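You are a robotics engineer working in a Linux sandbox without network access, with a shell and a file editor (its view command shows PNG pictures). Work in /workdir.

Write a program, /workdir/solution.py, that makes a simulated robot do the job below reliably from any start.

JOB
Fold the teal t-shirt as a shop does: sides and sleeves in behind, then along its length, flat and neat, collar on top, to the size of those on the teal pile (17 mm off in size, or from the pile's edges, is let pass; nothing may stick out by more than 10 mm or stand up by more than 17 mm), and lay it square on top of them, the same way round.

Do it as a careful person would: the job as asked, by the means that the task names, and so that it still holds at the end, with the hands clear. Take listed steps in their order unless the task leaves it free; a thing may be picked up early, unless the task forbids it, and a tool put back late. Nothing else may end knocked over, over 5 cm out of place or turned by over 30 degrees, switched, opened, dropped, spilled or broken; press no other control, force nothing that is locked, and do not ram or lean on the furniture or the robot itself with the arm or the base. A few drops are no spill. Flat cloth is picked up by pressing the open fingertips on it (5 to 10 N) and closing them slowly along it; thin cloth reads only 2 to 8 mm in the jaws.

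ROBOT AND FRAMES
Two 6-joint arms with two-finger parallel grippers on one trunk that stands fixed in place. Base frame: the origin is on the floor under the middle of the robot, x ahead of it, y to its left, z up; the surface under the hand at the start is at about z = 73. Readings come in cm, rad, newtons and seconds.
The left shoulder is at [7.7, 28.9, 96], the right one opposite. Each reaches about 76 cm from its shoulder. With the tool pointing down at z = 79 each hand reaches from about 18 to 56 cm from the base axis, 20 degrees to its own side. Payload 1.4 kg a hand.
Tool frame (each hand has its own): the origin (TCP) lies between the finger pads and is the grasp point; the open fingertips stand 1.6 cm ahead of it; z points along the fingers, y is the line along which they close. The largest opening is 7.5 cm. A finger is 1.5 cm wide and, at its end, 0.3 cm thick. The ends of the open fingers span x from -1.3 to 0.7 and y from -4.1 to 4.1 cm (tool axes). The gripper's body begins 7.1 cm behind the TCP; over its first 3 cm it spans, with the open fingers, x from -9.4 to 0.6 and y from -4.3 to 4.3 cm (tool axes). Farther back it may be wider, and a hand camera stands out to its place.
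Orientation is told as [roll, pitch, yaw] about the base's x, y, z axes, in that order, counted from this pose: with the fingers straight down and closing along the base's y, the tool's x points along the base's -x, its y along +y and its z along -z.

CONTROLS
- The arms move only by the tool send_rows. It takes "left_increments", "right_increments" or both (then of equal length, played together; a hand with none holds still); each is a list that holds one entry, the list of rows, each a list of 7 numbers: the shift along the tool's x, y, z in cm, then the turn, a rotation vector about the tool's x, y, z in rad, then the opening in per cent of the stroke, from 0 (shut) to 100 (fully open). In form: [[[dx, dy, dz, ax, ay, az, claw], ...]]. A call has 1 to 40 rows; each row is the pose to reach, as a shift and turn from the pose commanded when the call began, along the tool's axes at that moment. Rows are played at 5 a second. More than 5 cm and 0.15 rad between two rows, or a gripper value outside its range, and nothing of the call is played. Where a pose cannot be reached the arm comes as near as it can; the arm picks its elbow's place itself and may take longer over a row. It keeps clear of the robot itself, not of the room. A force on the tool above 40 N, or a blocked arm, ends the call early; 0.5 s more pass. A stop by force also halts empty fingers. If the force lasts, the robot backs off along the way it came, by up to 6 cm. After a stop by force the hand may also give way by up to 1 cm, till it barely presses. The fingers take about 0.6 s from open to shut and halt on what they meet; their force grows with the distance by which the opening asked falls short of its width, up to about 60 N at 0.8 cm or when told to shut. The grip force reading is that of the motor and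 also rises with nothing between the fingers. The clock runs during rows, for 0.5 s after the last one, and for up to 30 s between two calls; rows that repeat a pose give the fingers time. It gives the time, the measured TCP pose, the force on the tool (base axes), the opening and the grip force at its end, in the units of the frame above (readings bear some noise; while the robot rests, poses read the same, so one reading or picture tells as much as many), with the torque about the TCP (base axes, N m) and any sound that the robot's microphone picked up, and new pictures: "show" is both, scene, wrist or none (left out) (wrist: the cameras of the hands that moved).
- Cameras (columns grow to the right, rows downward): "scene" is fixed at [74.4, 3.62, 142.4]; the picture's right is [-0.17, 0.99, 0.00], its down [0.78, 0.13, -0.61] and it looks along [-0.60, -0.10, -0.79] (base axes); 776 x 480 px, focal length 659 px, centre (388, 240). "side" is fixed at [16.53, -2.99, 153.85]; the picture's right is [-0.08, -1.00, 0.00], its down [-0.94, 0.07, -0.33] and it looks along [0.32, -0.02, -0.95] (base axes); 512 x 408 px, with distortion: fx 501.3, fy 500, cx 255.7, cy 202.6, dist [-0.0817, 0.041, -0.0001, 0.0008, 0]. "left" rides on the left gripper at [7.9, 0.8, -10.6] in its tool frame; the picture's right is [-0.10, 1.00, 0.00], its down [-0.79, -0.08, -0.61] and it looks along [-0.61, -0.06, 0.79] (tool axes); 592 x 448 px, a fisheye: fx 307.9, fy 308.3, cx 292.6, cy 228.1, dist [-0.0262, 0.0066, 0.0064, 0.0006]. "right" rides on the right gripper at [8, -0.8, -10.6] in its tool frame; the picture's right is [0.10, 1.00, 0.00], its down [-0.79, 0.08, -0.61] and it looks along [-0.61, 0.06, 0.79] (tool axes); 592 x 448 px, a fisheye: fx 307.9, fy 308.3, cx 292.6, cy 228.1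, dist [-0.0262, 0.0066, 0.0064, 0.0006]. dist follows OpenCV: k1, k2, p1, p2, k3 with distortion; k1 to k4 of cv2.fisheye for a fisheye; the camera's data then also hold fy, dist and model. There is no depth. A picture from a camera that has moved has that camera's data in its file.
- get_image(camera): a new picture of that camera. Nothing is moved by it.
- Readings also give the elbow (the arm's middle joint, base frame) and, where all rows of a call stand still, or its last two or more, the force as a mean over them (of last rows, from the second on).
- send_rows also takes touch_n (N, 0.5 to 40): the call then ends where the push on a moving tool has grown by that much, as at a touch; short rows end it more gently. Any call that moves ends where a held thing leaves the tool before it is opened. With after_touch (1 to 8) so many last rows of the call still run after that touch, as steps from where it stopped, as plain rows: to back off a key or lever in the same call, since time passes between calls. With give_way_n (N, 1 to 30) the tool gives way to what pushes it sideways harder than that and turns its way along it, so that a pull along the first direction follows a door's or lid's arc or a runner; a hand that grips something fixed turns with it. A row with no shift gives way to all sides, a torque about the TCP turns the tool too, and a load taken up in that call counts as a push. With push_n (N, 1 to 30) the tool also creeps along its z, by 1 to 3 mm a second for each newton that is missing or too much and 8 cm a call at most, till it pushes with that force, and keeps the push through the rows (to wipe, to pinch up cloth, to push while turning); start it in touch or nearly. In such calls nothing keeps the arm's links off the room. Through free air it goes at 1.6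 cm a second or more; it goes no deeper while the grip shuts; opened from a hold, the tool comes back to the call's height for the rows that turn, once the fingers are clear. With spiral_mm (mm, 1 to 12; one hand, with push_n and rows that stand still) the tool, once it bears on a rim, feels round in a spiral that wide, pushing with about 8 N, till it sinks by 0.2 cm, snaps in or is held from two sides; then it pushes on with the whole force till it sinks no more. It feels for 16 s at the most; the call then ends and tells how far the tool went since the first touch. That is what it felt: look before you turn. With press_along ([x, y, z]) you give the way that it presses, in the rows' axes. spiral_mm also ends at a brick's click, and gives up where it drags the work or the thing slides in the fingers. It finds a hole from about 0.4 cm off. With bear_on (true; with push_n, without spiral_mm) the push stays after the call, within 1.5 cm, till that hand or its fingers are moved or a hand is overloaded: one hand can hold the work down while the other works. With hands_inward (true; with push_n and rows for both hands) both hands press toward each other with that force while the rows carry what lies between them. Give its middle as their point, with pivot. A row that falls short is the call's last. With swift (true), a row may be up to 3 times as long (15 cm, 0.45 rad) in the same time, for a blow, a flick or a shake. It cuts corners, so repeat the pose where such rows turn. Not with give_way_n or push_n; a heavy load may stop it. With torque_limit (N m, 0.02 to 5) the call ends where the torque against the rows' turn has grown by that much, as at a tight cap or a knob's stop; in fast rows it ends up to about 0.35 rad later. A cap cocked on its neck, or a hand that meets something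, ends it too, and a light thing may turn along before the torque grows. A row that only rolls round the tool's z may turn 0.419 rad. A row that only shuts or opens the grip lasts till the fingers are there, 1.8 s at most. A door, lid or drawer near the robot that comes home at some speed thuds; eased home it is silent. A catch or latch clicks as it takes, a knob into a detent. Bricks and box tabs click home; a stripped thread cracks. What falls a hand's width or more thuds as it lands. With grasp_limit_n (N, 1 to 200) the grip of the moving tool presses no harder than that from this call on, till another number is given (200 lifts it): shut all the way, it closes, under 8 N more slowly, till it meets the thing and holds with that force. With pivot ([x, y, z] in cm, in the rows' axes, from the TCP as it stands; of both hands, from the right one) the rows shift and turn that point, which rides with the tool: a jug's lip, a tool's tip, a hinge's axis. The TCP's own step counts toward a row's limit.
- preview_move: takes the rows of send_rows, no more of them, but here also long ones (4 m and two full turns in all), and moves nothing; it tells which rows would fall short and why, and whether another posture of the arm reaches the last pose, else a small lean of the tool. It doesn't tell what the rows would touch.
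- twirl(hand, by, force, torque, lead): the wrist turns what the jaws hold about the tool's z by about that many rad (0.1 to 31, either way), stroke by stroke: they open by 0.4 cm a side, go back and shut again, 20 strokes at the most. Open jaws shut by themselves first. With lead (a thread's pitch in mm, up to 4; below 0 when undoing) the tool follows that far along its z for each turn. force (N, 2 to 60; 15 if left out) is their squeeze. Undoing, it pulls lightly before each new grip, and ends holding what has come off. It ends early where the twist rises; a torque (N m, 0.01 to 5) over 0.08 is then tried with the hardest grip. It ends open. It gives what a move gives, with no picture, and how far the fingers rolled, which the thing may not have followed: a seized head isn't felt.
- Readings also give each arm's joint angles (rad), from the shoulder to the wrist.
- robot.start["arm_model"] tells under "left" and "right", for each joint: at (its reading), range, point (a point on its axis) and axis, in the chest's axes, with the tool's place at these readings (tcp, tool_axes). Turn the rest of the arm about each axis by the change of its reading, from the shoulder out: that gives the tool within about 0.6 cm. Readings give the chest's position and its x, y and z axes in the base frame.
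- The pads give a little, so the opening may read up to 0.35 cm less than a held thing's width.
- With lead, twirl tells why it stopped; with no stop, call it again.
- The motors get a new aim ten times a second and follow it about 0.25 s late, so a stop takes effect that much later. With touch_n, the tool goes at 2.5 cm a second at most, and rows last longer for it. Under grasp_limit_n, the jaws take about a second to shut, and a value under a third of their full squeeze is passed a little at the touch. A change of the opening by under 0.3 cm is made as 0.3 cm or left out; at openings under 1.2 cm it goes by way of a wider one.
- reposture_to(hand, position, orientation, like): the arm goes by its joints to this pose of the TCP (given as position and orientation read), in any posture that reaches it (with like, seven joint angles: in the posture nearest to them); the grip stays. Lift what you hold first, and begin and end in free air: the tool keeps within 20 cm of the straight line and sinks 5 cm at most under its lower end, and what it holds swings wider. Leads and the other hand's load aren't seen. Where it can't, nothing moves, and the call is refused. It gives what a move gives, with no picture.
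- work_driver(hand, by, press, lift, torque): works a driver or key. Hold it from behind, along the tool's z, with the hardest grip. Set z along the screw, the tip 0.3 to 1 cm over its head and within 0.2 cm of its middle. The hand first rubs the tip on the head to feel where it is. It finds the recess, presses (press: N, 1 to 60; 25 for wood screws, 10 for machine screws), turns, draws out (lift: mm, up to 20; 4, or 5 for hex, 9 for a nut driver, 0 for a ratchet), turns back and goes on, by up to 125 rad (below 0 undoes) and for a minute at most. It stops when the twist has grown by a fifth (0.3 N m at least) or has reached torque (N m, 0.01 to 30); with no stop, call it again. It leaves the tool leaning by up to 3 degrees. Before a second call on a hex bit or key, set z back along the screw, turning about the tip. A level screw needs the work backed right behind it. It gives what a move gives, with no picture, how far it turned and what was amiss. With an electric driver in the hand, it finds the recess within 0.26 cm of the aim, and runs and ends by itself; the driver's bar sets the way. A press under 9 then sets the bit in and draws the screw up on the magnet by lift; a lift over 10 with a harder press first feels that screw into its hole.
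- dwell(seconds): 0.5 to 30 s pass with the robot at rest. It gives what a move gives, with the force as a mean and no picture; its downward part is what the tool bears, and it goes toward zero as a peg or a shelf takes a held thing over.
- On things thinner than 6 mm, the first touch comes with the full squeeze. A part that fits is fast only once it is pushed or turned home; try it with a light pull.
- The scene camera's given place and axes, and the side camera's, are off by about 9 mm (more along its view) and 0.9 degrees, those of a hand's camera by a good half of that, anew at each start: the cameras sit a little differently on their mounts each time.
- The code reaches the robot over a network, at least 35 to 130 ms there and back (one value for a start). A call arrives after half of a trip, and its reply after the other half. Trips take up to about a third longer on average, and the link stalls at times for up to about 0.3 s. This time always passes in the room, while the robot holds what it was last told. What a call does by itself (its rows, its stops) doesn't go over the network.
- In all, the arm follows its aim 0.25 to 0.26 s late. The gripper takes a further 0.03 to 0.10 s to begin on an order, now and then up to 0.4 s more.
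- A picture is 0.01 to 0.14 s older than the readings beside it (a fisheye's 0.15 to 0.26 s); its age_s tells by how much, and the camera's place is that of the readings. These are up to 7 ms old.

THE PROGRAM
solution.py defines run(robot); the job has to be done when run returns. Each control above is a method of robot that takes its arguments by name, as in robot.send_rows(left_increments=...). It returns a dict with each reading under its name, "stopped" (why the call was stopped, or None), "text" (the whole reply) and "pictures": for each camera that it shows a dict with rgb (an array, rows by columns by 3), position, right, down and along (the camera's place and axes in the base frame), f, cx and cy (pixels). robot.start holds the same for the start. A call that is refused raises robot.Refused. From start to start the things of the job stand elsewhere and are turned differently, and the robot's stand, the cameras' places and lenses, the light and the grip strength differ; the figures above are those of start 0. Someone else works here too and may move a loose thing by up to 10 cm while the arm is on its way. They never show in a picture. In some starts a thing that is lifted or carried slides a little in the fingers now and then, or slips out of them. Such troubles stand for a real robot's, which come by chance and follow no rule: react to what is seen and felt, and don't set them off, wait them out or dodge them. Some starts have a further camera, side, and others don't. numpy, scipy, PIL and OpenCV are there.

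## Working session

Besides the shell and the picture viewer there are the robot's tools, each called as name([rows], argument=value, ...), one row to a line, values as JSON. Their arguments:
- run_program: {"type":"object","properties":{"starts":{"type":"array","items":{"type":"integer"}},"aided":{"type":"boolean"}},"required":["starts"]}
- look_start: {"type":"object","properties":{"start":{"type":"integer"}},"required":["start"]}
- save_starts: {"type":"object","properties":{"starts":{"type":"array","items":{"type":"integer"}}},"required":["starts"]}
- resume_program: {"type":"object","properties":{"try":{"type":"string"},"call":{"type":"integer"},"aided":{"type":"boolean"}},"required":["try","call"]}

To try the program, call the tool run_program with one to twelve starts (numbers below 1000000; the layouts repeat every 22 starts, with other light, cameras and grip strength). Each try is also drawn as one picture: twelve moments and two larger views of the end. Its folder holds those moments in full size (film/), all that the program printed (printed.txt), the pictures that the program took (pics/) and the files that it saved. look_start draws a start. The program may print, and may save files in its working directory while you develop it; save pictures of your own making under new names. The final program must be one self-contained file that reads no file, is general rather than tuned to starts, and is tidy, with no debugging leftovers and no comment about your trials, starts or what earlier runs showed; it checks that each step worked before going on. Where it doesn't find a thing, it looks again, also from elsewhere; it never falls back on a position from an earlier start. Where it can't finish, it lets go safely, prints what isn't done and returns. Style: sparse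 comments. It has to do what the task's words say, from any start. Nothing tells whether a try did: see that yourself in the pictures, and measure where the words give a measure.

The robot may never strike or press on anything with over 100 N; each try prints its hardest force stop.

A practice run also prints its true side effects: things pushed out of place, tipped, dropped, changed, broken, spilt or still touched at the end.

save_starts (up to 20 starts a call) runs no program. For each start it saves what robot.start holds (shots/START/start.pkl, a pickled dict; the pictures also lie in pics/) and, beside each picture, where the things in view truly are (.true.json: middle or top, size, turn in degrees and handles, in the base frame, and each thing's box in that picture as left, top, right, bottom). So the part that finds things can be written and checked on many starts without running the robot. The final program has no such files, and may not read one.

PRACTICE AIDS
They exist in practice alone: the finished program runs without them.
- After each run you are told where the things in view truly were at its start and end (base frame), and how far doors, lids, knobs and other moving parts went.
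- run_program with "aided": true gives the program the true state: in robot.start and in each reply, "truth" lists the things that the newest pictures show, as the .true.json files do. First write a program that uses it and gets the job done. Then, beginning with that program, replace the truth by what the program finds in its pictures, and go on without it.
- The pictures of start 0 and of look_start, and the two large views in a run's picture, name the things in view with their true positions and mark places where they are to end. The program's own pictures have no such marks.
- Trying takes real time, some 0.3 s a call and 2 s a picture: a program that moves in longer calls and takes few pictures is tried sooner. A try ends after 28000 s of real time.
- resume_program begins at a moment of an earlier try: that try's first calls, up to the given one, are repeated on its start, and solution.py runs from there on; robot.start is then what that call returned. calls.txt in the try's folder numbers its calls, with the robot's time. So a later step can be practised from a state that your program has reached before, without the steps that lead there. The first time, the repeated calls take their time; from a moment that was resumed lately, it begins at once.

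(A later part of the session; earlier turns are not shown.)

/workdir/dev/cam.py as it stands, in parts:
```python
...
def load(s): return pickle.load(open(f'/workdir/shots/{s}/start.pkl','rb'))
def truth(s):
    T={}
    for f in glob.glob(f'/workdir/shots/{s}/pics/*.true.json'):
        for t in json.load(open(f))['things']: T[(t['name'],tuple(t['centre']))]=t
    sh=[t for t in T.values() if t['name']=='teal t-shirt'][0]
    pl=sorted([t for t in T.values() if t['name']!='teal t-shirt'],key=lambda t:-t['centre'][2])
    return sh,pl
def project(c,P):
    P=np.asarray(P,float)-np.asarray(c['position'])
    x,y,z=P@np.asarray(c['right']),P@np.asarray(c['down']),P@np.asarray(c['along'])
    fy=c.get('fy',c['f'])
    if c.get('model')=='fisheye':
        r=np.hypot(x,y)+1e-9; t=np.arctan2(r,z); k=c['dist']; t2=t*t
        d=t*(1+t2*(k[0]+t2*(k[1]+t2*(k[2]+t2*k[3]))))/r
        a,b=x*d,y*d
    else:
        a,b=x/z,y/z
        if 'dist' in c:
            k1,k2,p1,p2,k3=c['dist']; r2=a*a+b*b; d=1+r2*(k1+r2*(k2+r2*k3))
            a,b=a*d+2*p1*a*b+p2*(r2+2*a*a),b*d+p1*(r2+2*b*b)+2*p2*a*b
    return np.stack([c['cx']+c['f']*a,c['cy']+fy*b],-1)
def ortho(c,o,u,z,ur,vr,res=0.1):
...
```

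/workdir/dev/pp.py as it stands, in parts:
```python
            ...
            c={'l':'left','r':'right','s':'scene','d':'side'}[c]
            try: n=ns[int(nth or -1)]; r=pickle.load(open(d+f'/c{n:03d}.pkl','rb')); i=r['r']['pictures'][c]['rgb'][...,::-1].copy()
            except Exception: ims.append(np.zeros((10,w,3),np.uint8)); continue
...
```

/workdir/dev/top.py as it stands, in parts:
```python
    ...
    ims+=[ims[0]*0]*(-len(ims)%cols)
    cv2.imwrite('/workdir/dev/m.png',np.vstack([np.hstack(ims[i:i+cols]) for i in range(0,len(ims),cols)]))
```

```bash
cd /workdir; python3 - <<'E'
import sys; sys.path.insert(0,'dev')
from cam import *
best=[]
for s in range(22):
    st=load(s); t,p=truth(s); p=p[0]; a=np.radians(p['yaw']+90); u=np.array([np.cos(a),np.sin(a)])
    for k in('scene','side'):
        c=st['pictures'][k]; v=np.array([-u[1],u[0]]); C=np.array([np.r_[p['centre'][:2]+i*13*u+j*11*v,77.2] for i in(1,-1) for j in (1,-1)]); q=project(c,C); H,W=c['rgb'].shape[:2]
        if (q>0).all() and (q<[W,H]).all(): best.append((np.linalg.norm(np.array(c['position'])[:2]-p['centre'][:2]),s,k,ortho(c,p['centre'],u,77.2,(-15,15),(-13,13),1/16)))
    if s<3: print({k:st[k] for k in st if 'chest' in k})
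best.sort(key=lambda x:x[0]); ims=[]
for d,s,k,im in best[:4]:
    im=np.clip(im[...,::-1]*(170/np.percentile(im,90)),0,255).astype(np.uint8).copy(); px=lambda a,c:(int((13-c)*16),int((15-a)*16))
    cv2.rectangle(im,px(11.45,9.45),px(-11.45,-9.45),(0,255,255),1); cv2.putText(im,f'{s} {k} {d:.0f}',(4,14),0,0.5,(0,255,255),1); ims.append(im)
    r=im[...,2].astype(float); g=im[...,1]; teal=cv2.GaussianBlur((g+3)/(r+3),(0,0),2)>1.25; n,lab,stt,cen=cv2.connectedComponentsWithStats((~teal).astype(np.uint8))
    D=np.array([(15-c[1]/16,13-c[0]/16,np.sqrt(a[4]/np.pi)/16) for a,c in zip(stt,cen) if 300<a[4]<3000]); print(s,len(D)); 
    if len(D)==12: D=D[np.argsort(-D[:,0])].reshape(3,4,3); print(D[...,0].mean(1).round(2),np.sort(D[...,1],1).mean(0).round(2),D[...,2].mean().round(2))
cv2.imwrite('dev/m.png',np.hstack(ims))
E
```

```text
{'chest position': [0.0, 0.02, 96.01], 'chest axes': [[1.0, 0.0, 0.0], [0.0, 1.0, 0.0], [0.0, 0.0, 1.0]]}
{'chest position': [-0.01, -0.0, 96.0], 'chest axes': [[1.0, 0.0, 0.0], [0.0, 1.0, 0.0], [0.0, 0.0, 1.0]]}
{'chest position': [-0.01, 0.02, 95.99], 'chest axes': [[1.0, 0.0, 0.0], [0.0, 1.0, 0.0], [0.0, 0.0, 1.0]]}
12 0
16 0
13 0
20 0
```

View /workdir/dev/m.png

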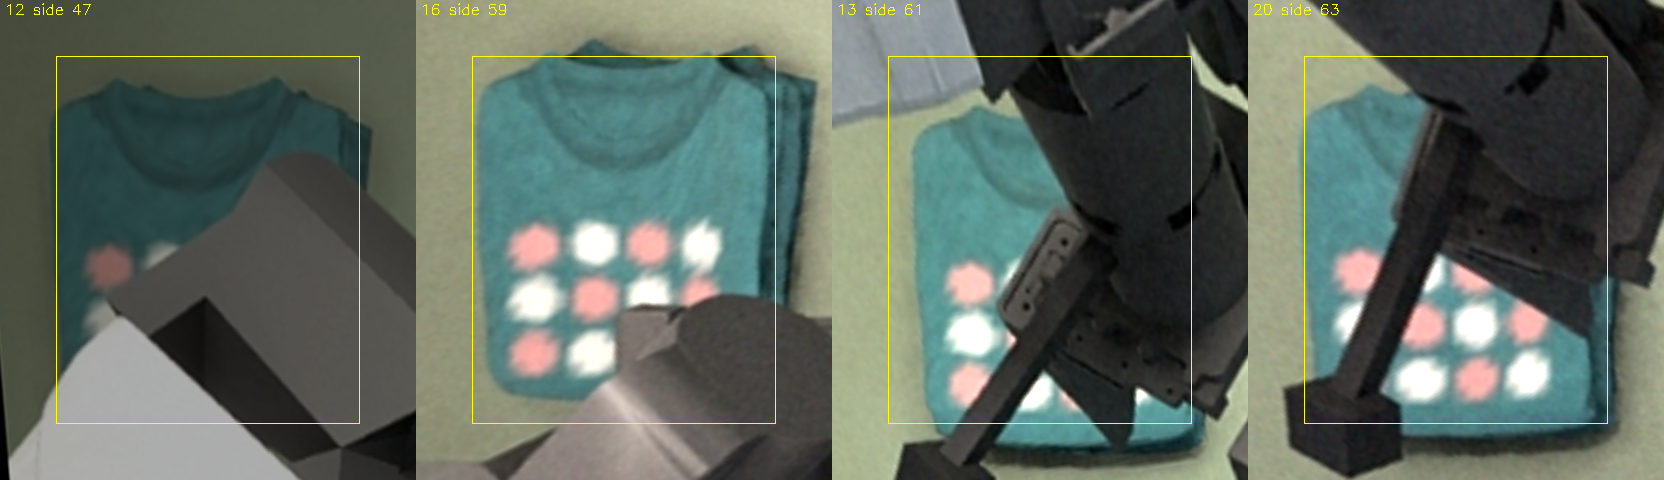

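```bash
cd /workdir; ls -la . dev runs | head -150; wc -l dev/*.py
```

```text
.:
total 60
drwxr-xr-x  7 agent agent  4096 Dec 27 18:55 .
drwxr-xr-x 22 root  root   4096 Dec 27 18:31 ..
drwxr-xr-x  2 agent agent  4096 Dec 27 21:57 dev
drwxr-xr-x  2 agent agent  4096 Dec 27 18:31 pics
drwxr-xr-x 66 agent agent  4096 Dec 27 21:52 runs
drwxr-xr-x 24 agent agent  4096 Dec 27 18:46 shots
-rw-r--r--  1 agent agent 26668 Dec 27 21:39 solution.py
drwxr-xr-x  3 agent agent  4096 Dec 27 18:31 start0
-rw-r--r--  1 agent agent   572 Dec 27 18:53 tools_sheet.py

dev:
total 14216
drwxr-xr-x 2 agent agent    4096 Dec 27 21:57 .
drwxr-xr-x 7 agent agent    4096 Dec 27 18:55 ..
-rw-r--r-- 1 agent agent    9170 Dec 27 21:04 base8.py
-rw-r--r-- 1 agent agent    5185 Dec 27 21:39 base9.py
-rw-r--r-- 1 agent agent    1553 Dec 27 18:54 cam.py
-rw-r--r-- 1 agent agent     704 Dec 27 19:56 caps.npy
-rw-r--r-- 1 agent agent    3349 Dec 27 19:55 col.py
-rw-r--r-- 1 agent agent     778 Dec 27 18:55 e1.py
-rw-r--r-- 1 agent agent     748 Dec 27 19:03 e2.py
-rw-r--r-- 1 agent agent    2070 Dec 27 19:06 e3.py
-rw-r--r-- 1 agent agent    2018 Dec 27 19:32 e4.py
-rw-r--r-- 1 agent agent    5237 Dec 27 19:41 e5.py
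-rw-r--r-- 1 agent agent    2044 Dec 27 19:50 e6.py
-rw-r--r-- 1 agent agent    6573 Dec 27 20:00 e7.py
-rw-r--r-- 1 agent agent    9486 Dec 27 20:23 e8.py
-rw-r--r-- 1 agent agent     629 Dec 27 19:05 f1.py
-rw-r--r-- 1 agent agent     654 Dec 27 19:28 f2.py
-rw-r--r-- 1 agent agent    1794 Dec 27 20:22 g1.py
-rw-r--r-- 1 agent agent    1165 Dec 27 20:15 g2.py
-rw-r--r-- 1 agent agent    1733 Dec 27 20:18 g3.py
-rw-r--r-- 1 agent agent     761 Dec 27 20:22 g4.py
-rw-r--r-- 1 agent agent     613 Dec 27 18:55 k1.py
-rw-r--r-- 1 agent agent     931 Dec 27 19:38 k2.py
-rw-r--r-- 1 agent agent     376 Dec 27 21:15 k3.py
-rw-r--r-- 1 agent agent    1358 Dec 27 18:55 kin.py
-rw-r--r-- 1 agent agent     931 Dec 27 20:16 l1.py
-rw-r--r-- 1 agent agent    3094 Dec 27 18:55 lib0.py
-rw-r--r-- 1 agent agent   11204 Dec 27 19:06 lib1.py
-rw-r--r-- 1 agent agent   11958 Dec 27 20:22 lib2.py
-rw-r--r-- 1 agent agent  901559 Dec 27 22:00 m.png
-rw-r--r-- 1 agent agent     646 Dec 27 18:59 m.py
-rw-r--r-- 1 agent agent     198 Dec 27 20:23 mall.sh
-rw-r--r-- 1 agent agent    2434 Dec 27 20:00 mock.py
-rw-r--r-- 1 agent agent  683395 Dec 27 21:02 o.png
-rw-r--r-- 1 agent agent     732 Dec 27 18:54 o1.py
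-rw-r--r-- 1 agent agent    1574 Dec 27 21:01 p.py
-rw-r--r-- 1 agent agent    1562 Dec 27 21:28 pp.py
-rw-r--r-- 1 agent agent    1872 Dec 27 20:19 q.py
-rw-r--r-- 1 agent agent     767 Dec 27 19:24 r1.py
-rw-r--r-- 1 agent agent    1483 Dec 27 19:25 r2.py
-rw-r--r-- 1 agent agent    1492 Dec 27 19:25 r3.py
-rw-r--r-- 1 agent agent     802 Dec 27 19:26 r4.py
-rw-r--r-- 1 agent agent     712 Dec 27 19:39 r5.py
-rw-r--r-- 1 agent agent     843 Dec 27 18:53 sheet.py
-rw-r--r-- 1 agent agent 3450094 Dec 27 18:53 sheet_a.png
-rw-r--r-- 1 agent agent 3387468 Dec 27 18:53 sheet_b.png
-rw-r--r-- 1 agent agent 2844548 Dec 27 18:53 sheet_c.png
-rw-r--r-- 1 agent agent 2988512 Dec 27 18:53 sheet_d.png
-rw-r--r-- 1 agent agent   21444 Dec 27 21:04 sol_e8.py
-rw-r--r-- 1 agent agent    1016 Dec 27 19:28 t1.py
-rw-r--r-- 1 agent agent    1882 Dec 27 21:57 top.py
-rw-r--r-- 1 agent agent     993 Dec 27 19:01 v1.py
-rw-r--r-- 1 agent agent    1444 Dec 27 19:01 v2.py
-rw-r--r-- 1 agent agent     833 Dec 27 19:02 v3.py
-rw-r--r-- 1 agent agent    1878 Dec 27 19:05 v4.py
-rw-r--r-- 1 agent agent    3315 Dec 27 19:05 vis0.py
-rw-r--r-- 1 agent agent     630 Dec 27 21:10 x1.py
-rw-r--r-- 1 agent agent    3037 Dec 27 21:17 x2.py
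-rw-r--r-- 1 agent agent     427 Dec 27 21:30 x3.py
-rw-r--r-- 1 agent agent     355 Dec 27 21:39 x4.py

runs:
total 264
drwxr-xr-x 66 agent agent 4096 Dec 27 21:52 .
drwxr-xr-x  7 agent agent 4096 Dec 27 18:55 ..
drwxr-xr-x  4 agent agent 4096 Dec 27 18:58 003_start0
drwxr-xr-x  4 agent agent 4096 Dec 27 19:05 004_start13
drwxr-xr-x  4 agent agent 4096 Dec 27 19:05 004_start15
drwxr-xr-x  4 agent agent 4096 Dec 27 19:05 004_start19
drwxr-xr-x  4 agent agent 4096 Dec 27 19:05 004_start6
drwxr-xr-x  4 agent agent 4096 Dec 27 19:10 005_start101
drwxr-xr-x  4 agent agent 4096 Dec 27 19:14 005_start123
drwxr-xr-x  4 agent agent 4096 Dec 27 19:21 005_start13
drwxr-xr-x  4 agent agent 4096 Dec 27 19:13 005_start145
drwxr-xr-x  4 agent agent 4096 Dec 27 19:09 005_start167
drwxr-xr-x  4 agent agent 4096 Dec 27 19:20 005_start35
drwxr-xr-x  4 agent agent 4096 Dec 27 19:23 005_start57
drwxr-xr-x  4 agent agent 4096 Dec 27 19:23 005_start79
drwxr-xr-x  4 agent agent 4096 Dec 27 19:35 006_start119
drwxr-xr-x  4 agent agent 4096 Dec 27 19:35 006_start31
drwxr-xr-x  4 agent agent 4096 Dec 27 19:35 006_start53
drwxr-xr-x  4 agent agent 4096 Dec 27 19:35 006_start75
drwxr-xr-x  4 agent agent 4096 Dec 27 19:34 006_start9
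drwxr-xr-x  4 agent agent 4096 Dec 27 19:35 006_start97
drwxr-xr-x  4 agent agent 4096 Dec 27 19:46 007_start100
drwxr-xr-x  4 agent agent 4096 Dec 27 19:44 007_start104
drwxr-xr-x  4 agent agent 4096 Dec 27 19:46 007_start124
drwxr-xr-x  4 agent agent 4096 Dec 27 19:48 007_start126
drwxr-xr-x  4 agent agent 4096 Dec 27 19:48 007_start16
drwxr-xr-x  4 agent agent 4096 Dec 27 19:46 007_start2
drwxr-xr-x  4 agent agent 4096 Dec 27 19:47 007_start26
drwxr-xr-x  4 agent agent 4096 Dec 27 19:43 007_start38
drwxr-xr-x  4 agent agent 4096 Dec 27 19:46 007_start51
drwxr-xr-x  4 agent agent 4096 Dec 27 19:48 007_start60
drwxr-xr-x  4 agent agent 4096 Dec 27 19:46 007_start67
drwxr-xr-x  4 agent agent 4096 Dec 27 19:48 007_start82
drwxr-xr-x  4 agent agent 4096 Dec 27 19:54 008_start31
drwxr-xr-x  4 agent agent 4096 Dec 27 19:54 008_start53
drwxr-xr-x  4 agent agent 4096 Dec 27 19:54 008_start8
drwxr-xr-x  4 agent agent 4096 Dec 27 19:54 008_start9
drwxr-xr-x  4 agent agent 4096 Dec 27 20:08 009_start105
drwxr-xr-x  4 agent agent 4096 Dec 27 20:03 009_start128
drwxr-xr-x  4 agent agent 4096 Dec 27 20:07 009_start153
drwxr-xr-x  4 agent agent 4096 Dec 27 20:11 009_start158
drwxr-xr-x  4 agent agent 4096 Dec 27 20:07 009_start32
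drwxr-xr-x  4 agent agent 4096 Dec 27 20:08 009_start4
drwxr-xr-x  4 agent agent 4096 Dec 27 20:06 009_start55
drwxr-xr-x  4 agent agent 4096 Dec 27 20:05 009_start78
drwxr-xr-x  4 agent agent 4096 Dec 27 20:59 010_start100
drwxr-xr-x  4 agent agent 4096 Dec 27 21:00 010_start25
drwxr-xr-x  4 agent agent 4096 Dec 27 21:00 010_start32
drwxr-xr-x  4 agent agent 4096 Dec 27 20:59 010_start43
drwxr-xr-x  4 agent agent 4096 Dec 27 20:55 010_start45
drwxr-xr-x  4 agent agent 4096 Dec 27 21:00 010_start52
drwxr-xr-x  4 agent agent 4096 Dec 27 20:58 010_start63
drwxr-xr-x  4 agent agent 4096 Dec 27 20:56 010_start73
drwxr-xr-x  4 agent agent 4096 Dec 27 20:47 010_start81
drwxr-xr-x  4 agent agent 4096 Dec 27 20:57 010_start83
drwxr-xr-x  4 agent agent 4096 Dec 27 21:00 010_start88
drwxr-xr-x  4 agent agent 4096 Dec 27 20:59 010_start92
drwxr-xr-x  4 agent agent 4096 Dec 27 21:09 011_start43
drwxr-xr-x  4 agent agent 4096 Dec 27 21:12 012_start43
drwxr-xr-x  4 agent agent 4096 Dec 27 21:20 013_start43
drwxr-xr-x  4 agent agent 4096 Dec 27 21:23 014_start43
drwxr-xr-x  4 agent agent 4096 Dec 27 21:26 015_start43
drwxr-xr-x  4 agent agent 4096 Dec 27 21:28 016_start43
drwxr-xr-x  4 agent agent 4096 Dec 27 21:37 017_start43
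drwxr-xr-x  4 agent agent 4096 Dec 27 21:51 018_start43
drwxr-xr-x  4 agent agent 4096 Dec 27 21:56 019_start43
   126 dev/base8.py
    65 dev/base9.py
    31 dev/cam.py
    49 dev/col.py
    12 dev/e1.py
    14 dev/e2.py
    31 dev/e3.py
    28 dev/e4.py
    81 dev/e5.py
    29 dev/e6.py
    98 dev/e7.py
   132 dev/e8.py
    11 dev/f1.py
    13 dev/f2.py
    35 dev/g1.py
    23 dev/g2.py
    34 dev/g3.py
    17 dev/g4.py
    13 dev/k1.py
    15 dev/k2.py
     9 dev/k3.py
    29 dev/kin.py
    12 dev/l1.py
    59 dev/lib0.py
   204 dev/lib1.py
   209 dev/lib2.py
    11 dev/m.py
    38 dev/mock.py
    12 dev/o1.py
    21 dev/p.py
    19 dev/pp.py
    31 dev/q.py
    14 dev/r1.py
    21 dev/r2.py
    21 dev/r3.py
    10 dev/r4.py
    14 dev/r5.py
    14 dev/sheet.py
   341 dev/sol_e8.py
    15 dev/t1.py
    24 dev/top.py
    19 dev/v1.py
    23 dev/v2.py
    14 dev/v3.py
    27 dev/v4.py
    59 dev/vis0.py
    12 dev/x1.py
    40 dev/x2.py
     8 dev/x3.py
     6 dev/x4.py
  2193 total
```

```bash
cd /workdir; cat dev/lib2.py
```

```text
import numpy as np, cv2, time, pickle, os
from scipy.spatial.transform import Rotation as Rot
from scipy.ndimage import map_coordinates
from scipy.optimize import least_squares
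np.set_printoptions(precision=2,suppress=True,linewidth=200)
DOWN=np.diag([-1.,1,-1]); HANDS=('left','right'); UP=np.array([0,0,1.]); TIP=np.array([0.35,0,1.6]); TABLE=73.0
JOINTS=[0,1,3,4,5,6]
FRICTION=np.radians([0.4,1.5,1.0,1.15,0.6,0.9]); SAG=np.radians([0,-0.25,0,0,0,0])
rad=np.radians; GAIN=np.array([80,80,80,10,10,10.])
def rv(R): return cv2.Rodrigues(np.ascontiguousarray(R))[0].ravel()
def mat(v): return cv2.Rodrigues(np.asarray(v,float))[0]
def rpy(r,p,y): return Rot.from_euler('xyz',[r,p,y]).as_matrix()@DOWN
def rz(a): return mat([0,0,a])
def unit(v): return np.asarray(v,float)/np.linalg.norm(v)
def tool(yaw,lean=(0,0)):
    "lean: horizontal vector toward which the body tips, length in rad"
    return mat([-lean[1],lean[0],0])@rz(yaw)@DOWN
def log(*a):
    with open('log.txt','a') as f: print(*a,file=f)
def project(c,P):
    P=np.asarray(P,float)-np.asarray(c['position'])
    x,y,z=P@np.asarray(c['right']),P@np.asarray(c['down']),P@np.asarray(c['along'])
    fy=c.get('fy',c['f'])
    if c.get('model')=='fisheye':
        r=np.hypot(x,y)+1e-9; t=np.minimum(np.arctan2(r,z),1.5); k=c['dist']; t2=t*t
        d=t*(1+t2*(k[0]+t2*(k[1]+t2*(k[2]+t2*k[3]))))/r
        a,b=x*d,y*d
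    else:
        a,b=x/z,y/z
        if 'dist' in c:
            k1,k2,p1,p2,k3=c['dist']; r2=a*a+b*b; d=1+r2*(k1+r2*(k2+r2*k3))
            a,b=a*d+2*p1*a*b+p2*(r2+2*a*a),b*d+p1*(r2+2*b*b)+2*p2*a*b
    return np.stack([c['cx']+c['f']*a,c['cy']+fy*b],-1)
def moved(c,d):
    R=mat(d[3:6]); e=dict(c); e['position']=np.asarray(c['position'])+d[:3]
    for k in('right','down','along'): e[k]=R@np.asarray(c[k])
    return e
def classes(rgb):
    im=cv2.GaussianBlur(rgb.astype(np.float32),(0,0),0.8)+3
    a=np.log(im[...,1]/im[...,0]); b=np.log(im[...,2]/im[...,1]); g=im[...,1]
    green=(a-b>0.1)&(b<-0.06)&(b>-0.45)&(a>-0.15)&(a<0.25)&(g>35)
    a0,b0=np.median(a[green]),np.median(b[green])
    a-=a0; b-=b0
    teal=(a>0.19)&(b>0.03)&(g>18)
    table=(abs(a)<0.1)&(abs(b)<0.085)&(g>22)
    return a,teal,table
def outline(half,step=1.0):
    P=np.array(half+[(u,-v) for u,v in half[::-1] if v>0]); pts=[];tan=[]
    for a,b in zip(P,np.roll(P,-1,0)):
        L=np.linalg.norm(b-a); n=max(1,int(round(L/step)))
        for k in range(n): pts.append(a+(b-a)*(k+.5)/n); tan.append((b-a)/L)
    tan=np.array(tan)
    return np.array(pts),np.c_[-tan[:,1],tan[:,0]]
def edges(c,cl,P,N,reach):
    a,teal,table=cl
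    q=project(c,P); t=project(c,P+0.1*np.cross(N,[0,0,1]))-q; n=np.c_[t[:,1],-t[:,0]]; n/=np.linalg.norm(n,axis=1)[:,None]+1e-9
    n*=np.sign(((project(c,P+0.1*N)-q)*n).sum(1))[:,None]
    s=np.arange(-reach-4,reach+4.01,1.); X=q[:,None]+s[None,:,None]*n[:,None]
    smp=lambda im,o: map_coordinates(im,[X[...,1],X[...,0]],order=o,cval=0)
    A,T,B=smp(a,1),smp(teal.astype(np.uint8),0)>0,smp(table.astype(np.uint8),0)>0
    ok=T[:,4:-4]&~T[:,5:-3]&T[:,2:-6]&T[:,1:-7]&B[:,8:]&B[:,7:-1]
    cost=np.where(ok,abs(s[4:-4]),1e9); k=cost.argmin(1)+4; good=cost.min(1)<1e9; i=np.arange(len(q))
    hi=(A[i,k-3]+A[i,k-2])/2; lo=(A[i,k+4]+A[i,k+3])/2
    w=np.clip((np.stack([A[i,k+j] for j in range(-1,3)],1)-lo[:,None])/(hi-lo+1e-6)[:,None],0,1)
    off=s[k]-1.5+w.sum(1)
    return good,q+off[:,None]*n,n
HALF=[(0,0),(0,16.65),(26.4,16.62),(24.55,20.3),(34.15,26.1),(37.6,20.3),(40,15.9),(41.1,13.4),(43.65,6.9),(45,5.3),(43.75,2.8),(43.4,0)]
def wedge(sg):
    # finger seen from its camera, apex at (30,14)
    m=np.zeros((64*4,60*4),np.uint8)
    P=np.array([(-2,1.5),(0,0),(2.5,0.5),(6.5,16),(8,50),(-33,50),(-26,38)],float)*[sg,1]+[30,14]
    cv2.fillPoly(m,[((P+.5)*4-.5).round().astype(np.int32)],255)
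    return cv2.GaussianBlur(cv2.resize(m,(60,64),interpolation=cv2.INTER_AREA).astype(np.float32),(0,0),0.8)[4:44,8:52]
def tips(c,p,R,w=7.5):
    g=-np.log(c['rgb'][...,1].astype(np.float32)+8); out=[]
    for sg in (1,-1):
        q=project(c,p+R@[0.7,-sg*(w/2+0.17),1.6]).round().astype(int); r=26
        win=g[q[1]-10-r:q[1]+30+r,q[0]-22-r:q[0]+22+r]
        M=cv2.matchTemplate(win,wedge(sg),cv2.TM_CCOEFF_NORMED); y,x=np.unravel_index(M[1:-1,1:-1].argmax(),(2*r-1,2*r-1)); y+=1;x+=1
        sub=lambda a,b,c:(a-c)/(2*(a-2*b+c)-1e-9)
        out.append((q[0]+x-r+sub(*M[y,x-1:x+2]),q[1]+y-r+sub(*M[y-1:y+2,x]),M[y,x]))
    return np.array(out)
def mount(c,p,R,w=7.5):
    t=tips(c,p,R,w); P=p+np.array([[0.7,-w/2-0.17,1.6],[0.7,w/2+0.17,1.6]])@R.T
    f=lambda d: np.r_[(project(moved(c,np.r_[R@d[:3],R@d[3:]]),P)-t[:,:2]).ravel()/0.7,d[:3]/0.3,d[3:]/0.005]
    s=least_squares(f,np.zeros(6)); return s.x,t,s.cost
class Arm:
    def __init__(s,name,start):
        m=start['arm_model'][name]; chest=np.array([0,0,96.])
        s.name=name; s.at=np.array(m['at'])[JOINTS]; s.rng=np.array(m['range'])[JOINTS]
        s.pt=np.array(m['point'])[JOINTS]+chest; s.ax=np.array([unit(a) for a in np.array(m['axis'])[JOINTS]])
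        s.R=mat(rv(np.array(m['tool_axes']).T@DOWN))@DOWN; s.p=np.array(m['tcp'])+chest+s.R@TIP
        s.q=s.at.copy(); s.cmd=s.at.copy(); s.open=100.; s.twist=np.zeros(6); s.shift=np.zeros(3); s.mount=np.zeros(6)
        s.base=s.pt[0].copy()
    def fk(s,q,full=False):
        R=np.eye(3); t=np.zeros(3); pts=[]; axs=[]
        for i in range(6):
            pts.append(R@s.pt[i]+t); axs.append(R@s.ax[i])
            Q=mat(s.ax[i]*(q[i]-s.at[i])); t=t+R@(s.pt[i]-Q@s.pt[i]); R=R@Q
        if full: return R@s.p+t,R@s.R,np.array(pts),np.array(axs)
        return R@s.p+t,R@s.R
    def true(s,q=None):
        q=s.q if q is None else q
        return s.fk(q)[0]+s.shift,s.fk(q+s.twist)[1]
    def ik(s,p,R,q=None):
        q=(s.q if q is None else q).copy(); lo,hi=s.rng[:,0]+0.04,s.rng[:,1]-0.04; lo[2]=0.4
        for it in range(60):
            a,A,pts,axs=s.fk(q,True); J=np.vstack([np.cross(axs,a-pts).T,3*axs.T])
            e=np.r_[p-a-s.shift,3*rv(R@s.fk(q+s.twist)[1].T)]
            d=J.T@np.linalg.solve(J@J.T+0.3*np.eye(6),e)
            held=((q<=lo)&(d<0))|((q>=hi)&(d>0))
            if held.any(): J=J*~held; d=J.T@np.linalg.solve(J@J.T+0.3*np.eye(6),e)
            if np.abs(d).max()<1e-4: break
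            q=np.clip(q+d*min(1,0.3/np.abs(d).max()),lo,hi)
        return q,np.linalg.norm(e)
    def fix(s,q,p,R):
        a,A,pts,axs=s.fk(q,True); s.shift=p-a; tw=np.zeros(6)
        for _ in range(4):
            _,A,_,axs=s.fk(q+tw,True); tw[3:]+=np.linalg.solve(axs[3:].T,rv(R@A.T))
        s.twist=tw
class Bot:
    def __init__(s,robot):
        s.r=robot; s.arm={h:Arm(h,robot.start) for h in HANDS}; s.n=0; s.t0=time.time(); s.take(robot.start)
        for h,A in s.arm.items():
            c=robot.start['pictures'][h]; p,R=A.fk(A.q); A.mount=mount(c,p-R@TIP,R)[0]; A.goal=(*A.true(),100.,0.); A.lag=np.zeros(6); A.load=np.zeros(6)
    def take(s,r):
        s.last=r
        for h,A in s.arm.items():
            p,R=np.array(r[h+'_position']),rpy(*r[h+'_orientation'])
            A.q=np.array(r[h+'_joint angles'])[JOINTS]; A.width=r[h+'_width']
    def cam(s,h,r=None):
        A=s.arm[h]; c=(r or s.last)['pictures'][h]; p0,R0=A.fk(A.q); p,R=A.true()
        c=moved(c,np.r_[R0@A.mount[:3],R0@A.mount[3:]]); D=R@R0.T
        return moved(c,np.r_[p+D@(c['position']-p0)-c['position'],rv(D)])
    def play(s,paths,tag='',**kw):
        n=max(len(p) for p in paths.values()); Q={}
        for h,P in paths.items():
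            A=s.arm[h]; P=list(P)+[P[-1]]*(n-len(P)); q=A.q.copy(); f=np.clip(A.cmd-A.q-SAG-A.load,-1.3*FRICTION,1.3*FRICTION); Q[h]=[]; worst=0
            if A.goal[3]>0: q=A.ik(*A.goal[:2])[0]; f=A.lag
            for p,R,o,F in P:
                q1,e=A.ik(p,R,q); d=q1-q; worst=max(worst,e)
                aim=np.sign(d)*np.maximum(FRICTION,f*np.sign(d)); f=f+(aim-f)*(1-np.exp(-abs(d)/rad(0.25))); q=q1
                a,_,pts,axs=A.fk(q,True); A.load=-F*np.cross(axs,a-pts)[:,2]/100/GAIN
                Q[h].append((np.clip(q+SAG+f+A.load,A.rng[:,0]+0.01,A.rng[:,1]-0.01),o))
            A.goal=P[-1]; A.lag=f
            if worst>0.5: log('   !! lean',h,round(np.degrees(worst/3)))
            Q[h]=[(q,o,*A.fk(q)) for q,o in Q[h]]
        for i in range(0,n,40):
            a={}
            for h in paths:
                A=s.arm[h]; p0,R0=A.fk(A.cmd); p0=p0-R0@TIP
                a[h+'_increments']=[[[float(x) for x in (*(R0.T@(p-R@TIP-p0)),*rv(R0.T@R),o)] for q,o,p,R in Q[h][i:i+40]]]
            k=dict(kw)
            if i+40<n: k.pop('show',None)
            r=s.r.send_rows(swift=True,**a,**k) if s.swift(a) else s.r.send_rows(**a,**k)
            s.n+=1; s.take(r)
            if 'out of reach' in r['text']: r['stopped']=' '.join(l[:10]+l[55:] for l in r['text'].split('\n') if 'out of reach' in l)
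            for h in paths:
                A=s.arm[h]; A.cmd,A.open=Q[h][min(n,i+40)-1][:2]
                if r['stopped']: A.cmd=A.q.copy(); A.load=np.zeros(6); A.goal=(*A.true(),A.goal[2],0.)
            s.note(tag,paths)
            if r['stopped']: break
        return r
    def swift(s,a):
        for rows in a.values():
            rows=np.vstack([np.zeros(7),rows[0]])
            if np.linalg.norm(np.diff(rows[:,:3],axis=0),axis=1).max()>4.95: return True
            if max(np.linalg.norm(rv(mat(x[3:6]).T@mat(y[3:6]))) for x,y in zip(rows,rows[1:]))>0.148: return True
        return False
    def note(s,tag,hs):
        r=s.last
        log(f"#{s.n} {tag} t={r['t']:.1f} real={time.time()-s.t0:.0f} {r['stopped'] or ''}")
        for h in hs:
            A=s.arm[h]; p,R=A.true()
            log('   ',h[0],p,'err',p-A.goal[0],np.degrees(rv(R@A.goal[1].T)).round(1),'F',r[h+'_contact_force'],'w',r[h+'_width'],'g',r[h+'_grip_force'])
        if r.get('pictures'):
            for t in r.get('truth') or []:
                if t['name']=='teal t-shirt': log('    T',t.get('own_corners'),t.get('neck'),'top',t.get('top_z'))
            pickle.dump(dict(r=dict(r),arms={h:dict(A.__dict__) for h,A in s.arm.items()},tag=tag),open(f'c{s.n:03d}.pkl','wb'))
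    def line(s,h,way,step=3.,turn=0.11):
        A=s.arm[h]; p0,R0,o0,F0=A.goal; out=[]
        for p,R,o,*F in way:
            p=p0 if p is None else np.array(p,float); R=R0 if R is None else R; o=o0 if o is None else o; F=F[0] if F else 0.
            d=rv(R0.T@R); n=int(max(1,np.ceil(max(np.linalg.norm(p-p0)/step,np.linalg.norm(d)/turn,abs(o-o0)/25))))
            out+=[(p0+(p-p0)*k/n,R0@mat(d*k/n),o0+(o-o0)*k/n,F0+(F-F0)*k/n) for k in range(1,n+1)]
            p0,R0,o0,F0=p,R,o,F
        return out
    def go(s,ways,step=3.,tag='',hold=0,**kw):
        P={h:s.line(h,w,step) for h,w in ways.items()}
        return s.play({h:p+[p[-1]]*hold for h,p in P.items()},tag,**kw)
    def locate(s,h,P,N,reaches=(30,15,8,4,3),apply=True):
        c=s.cam(h); cl=classes(c['rgb']); d=np.zeros(6); A=s.arm[h]; tip,R=A.true(); lever=c['position']-tip
        cam=lambda d: moved(c,np.r_[d[:3]+mat(d[3:])@lever-lever,d[3:]])
        sig=np.r_[[0.8]*3,[0.05]*3]
        for reach in reaches:
            g,e,n=edges(cam(d),cl,P,N,reach)
            f=lambda d: np.r_[((project(cam(d),P[g])-e[g])*n[g]).sum(1)/(reach/6+0.3),d/sig]
            d=least_squares(f,d,loss='cauchy').x
        rr=((e-project(cam(d),P))*n).sum(1)[g]
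        log('    fix',h,d[:3],np.degrees(d[3:]).round(1),g.sum(),np.sqrt(np.mean(rr**2)).round(2))
        if not apply: return
        raw=A.fk(A.q)[0]; tip=tip+d[:3]; ray=mat(d[3:])@lever; tip=tip+ray*(raw[2]-tip[2])/ray[2]
        A.fix(A.q,tip,mat(d[3:])@R); A.goal=(*A.true(),*A.goal[2:]); log('    shift',A.shift,np.degrees(A.twist[3:]).round(1))
def shirt_frame(T):
    t=[t for t in T if t['name']=='teal t-shirt'][0]; oc=np.array(t['own_corners'])
    o=(oc[0]+oc[1])/2; o[2]=TABLE; v=oc[1]-oc[0]; v[2]=0; v=unit(v); u=np.array([v[1],-v[0],0])
    return o,u,v
def pct(w): return w/7.5*100
def variant(n): return int(os.getcwd().split('start')[-1].split('_')[0])//22%n
```

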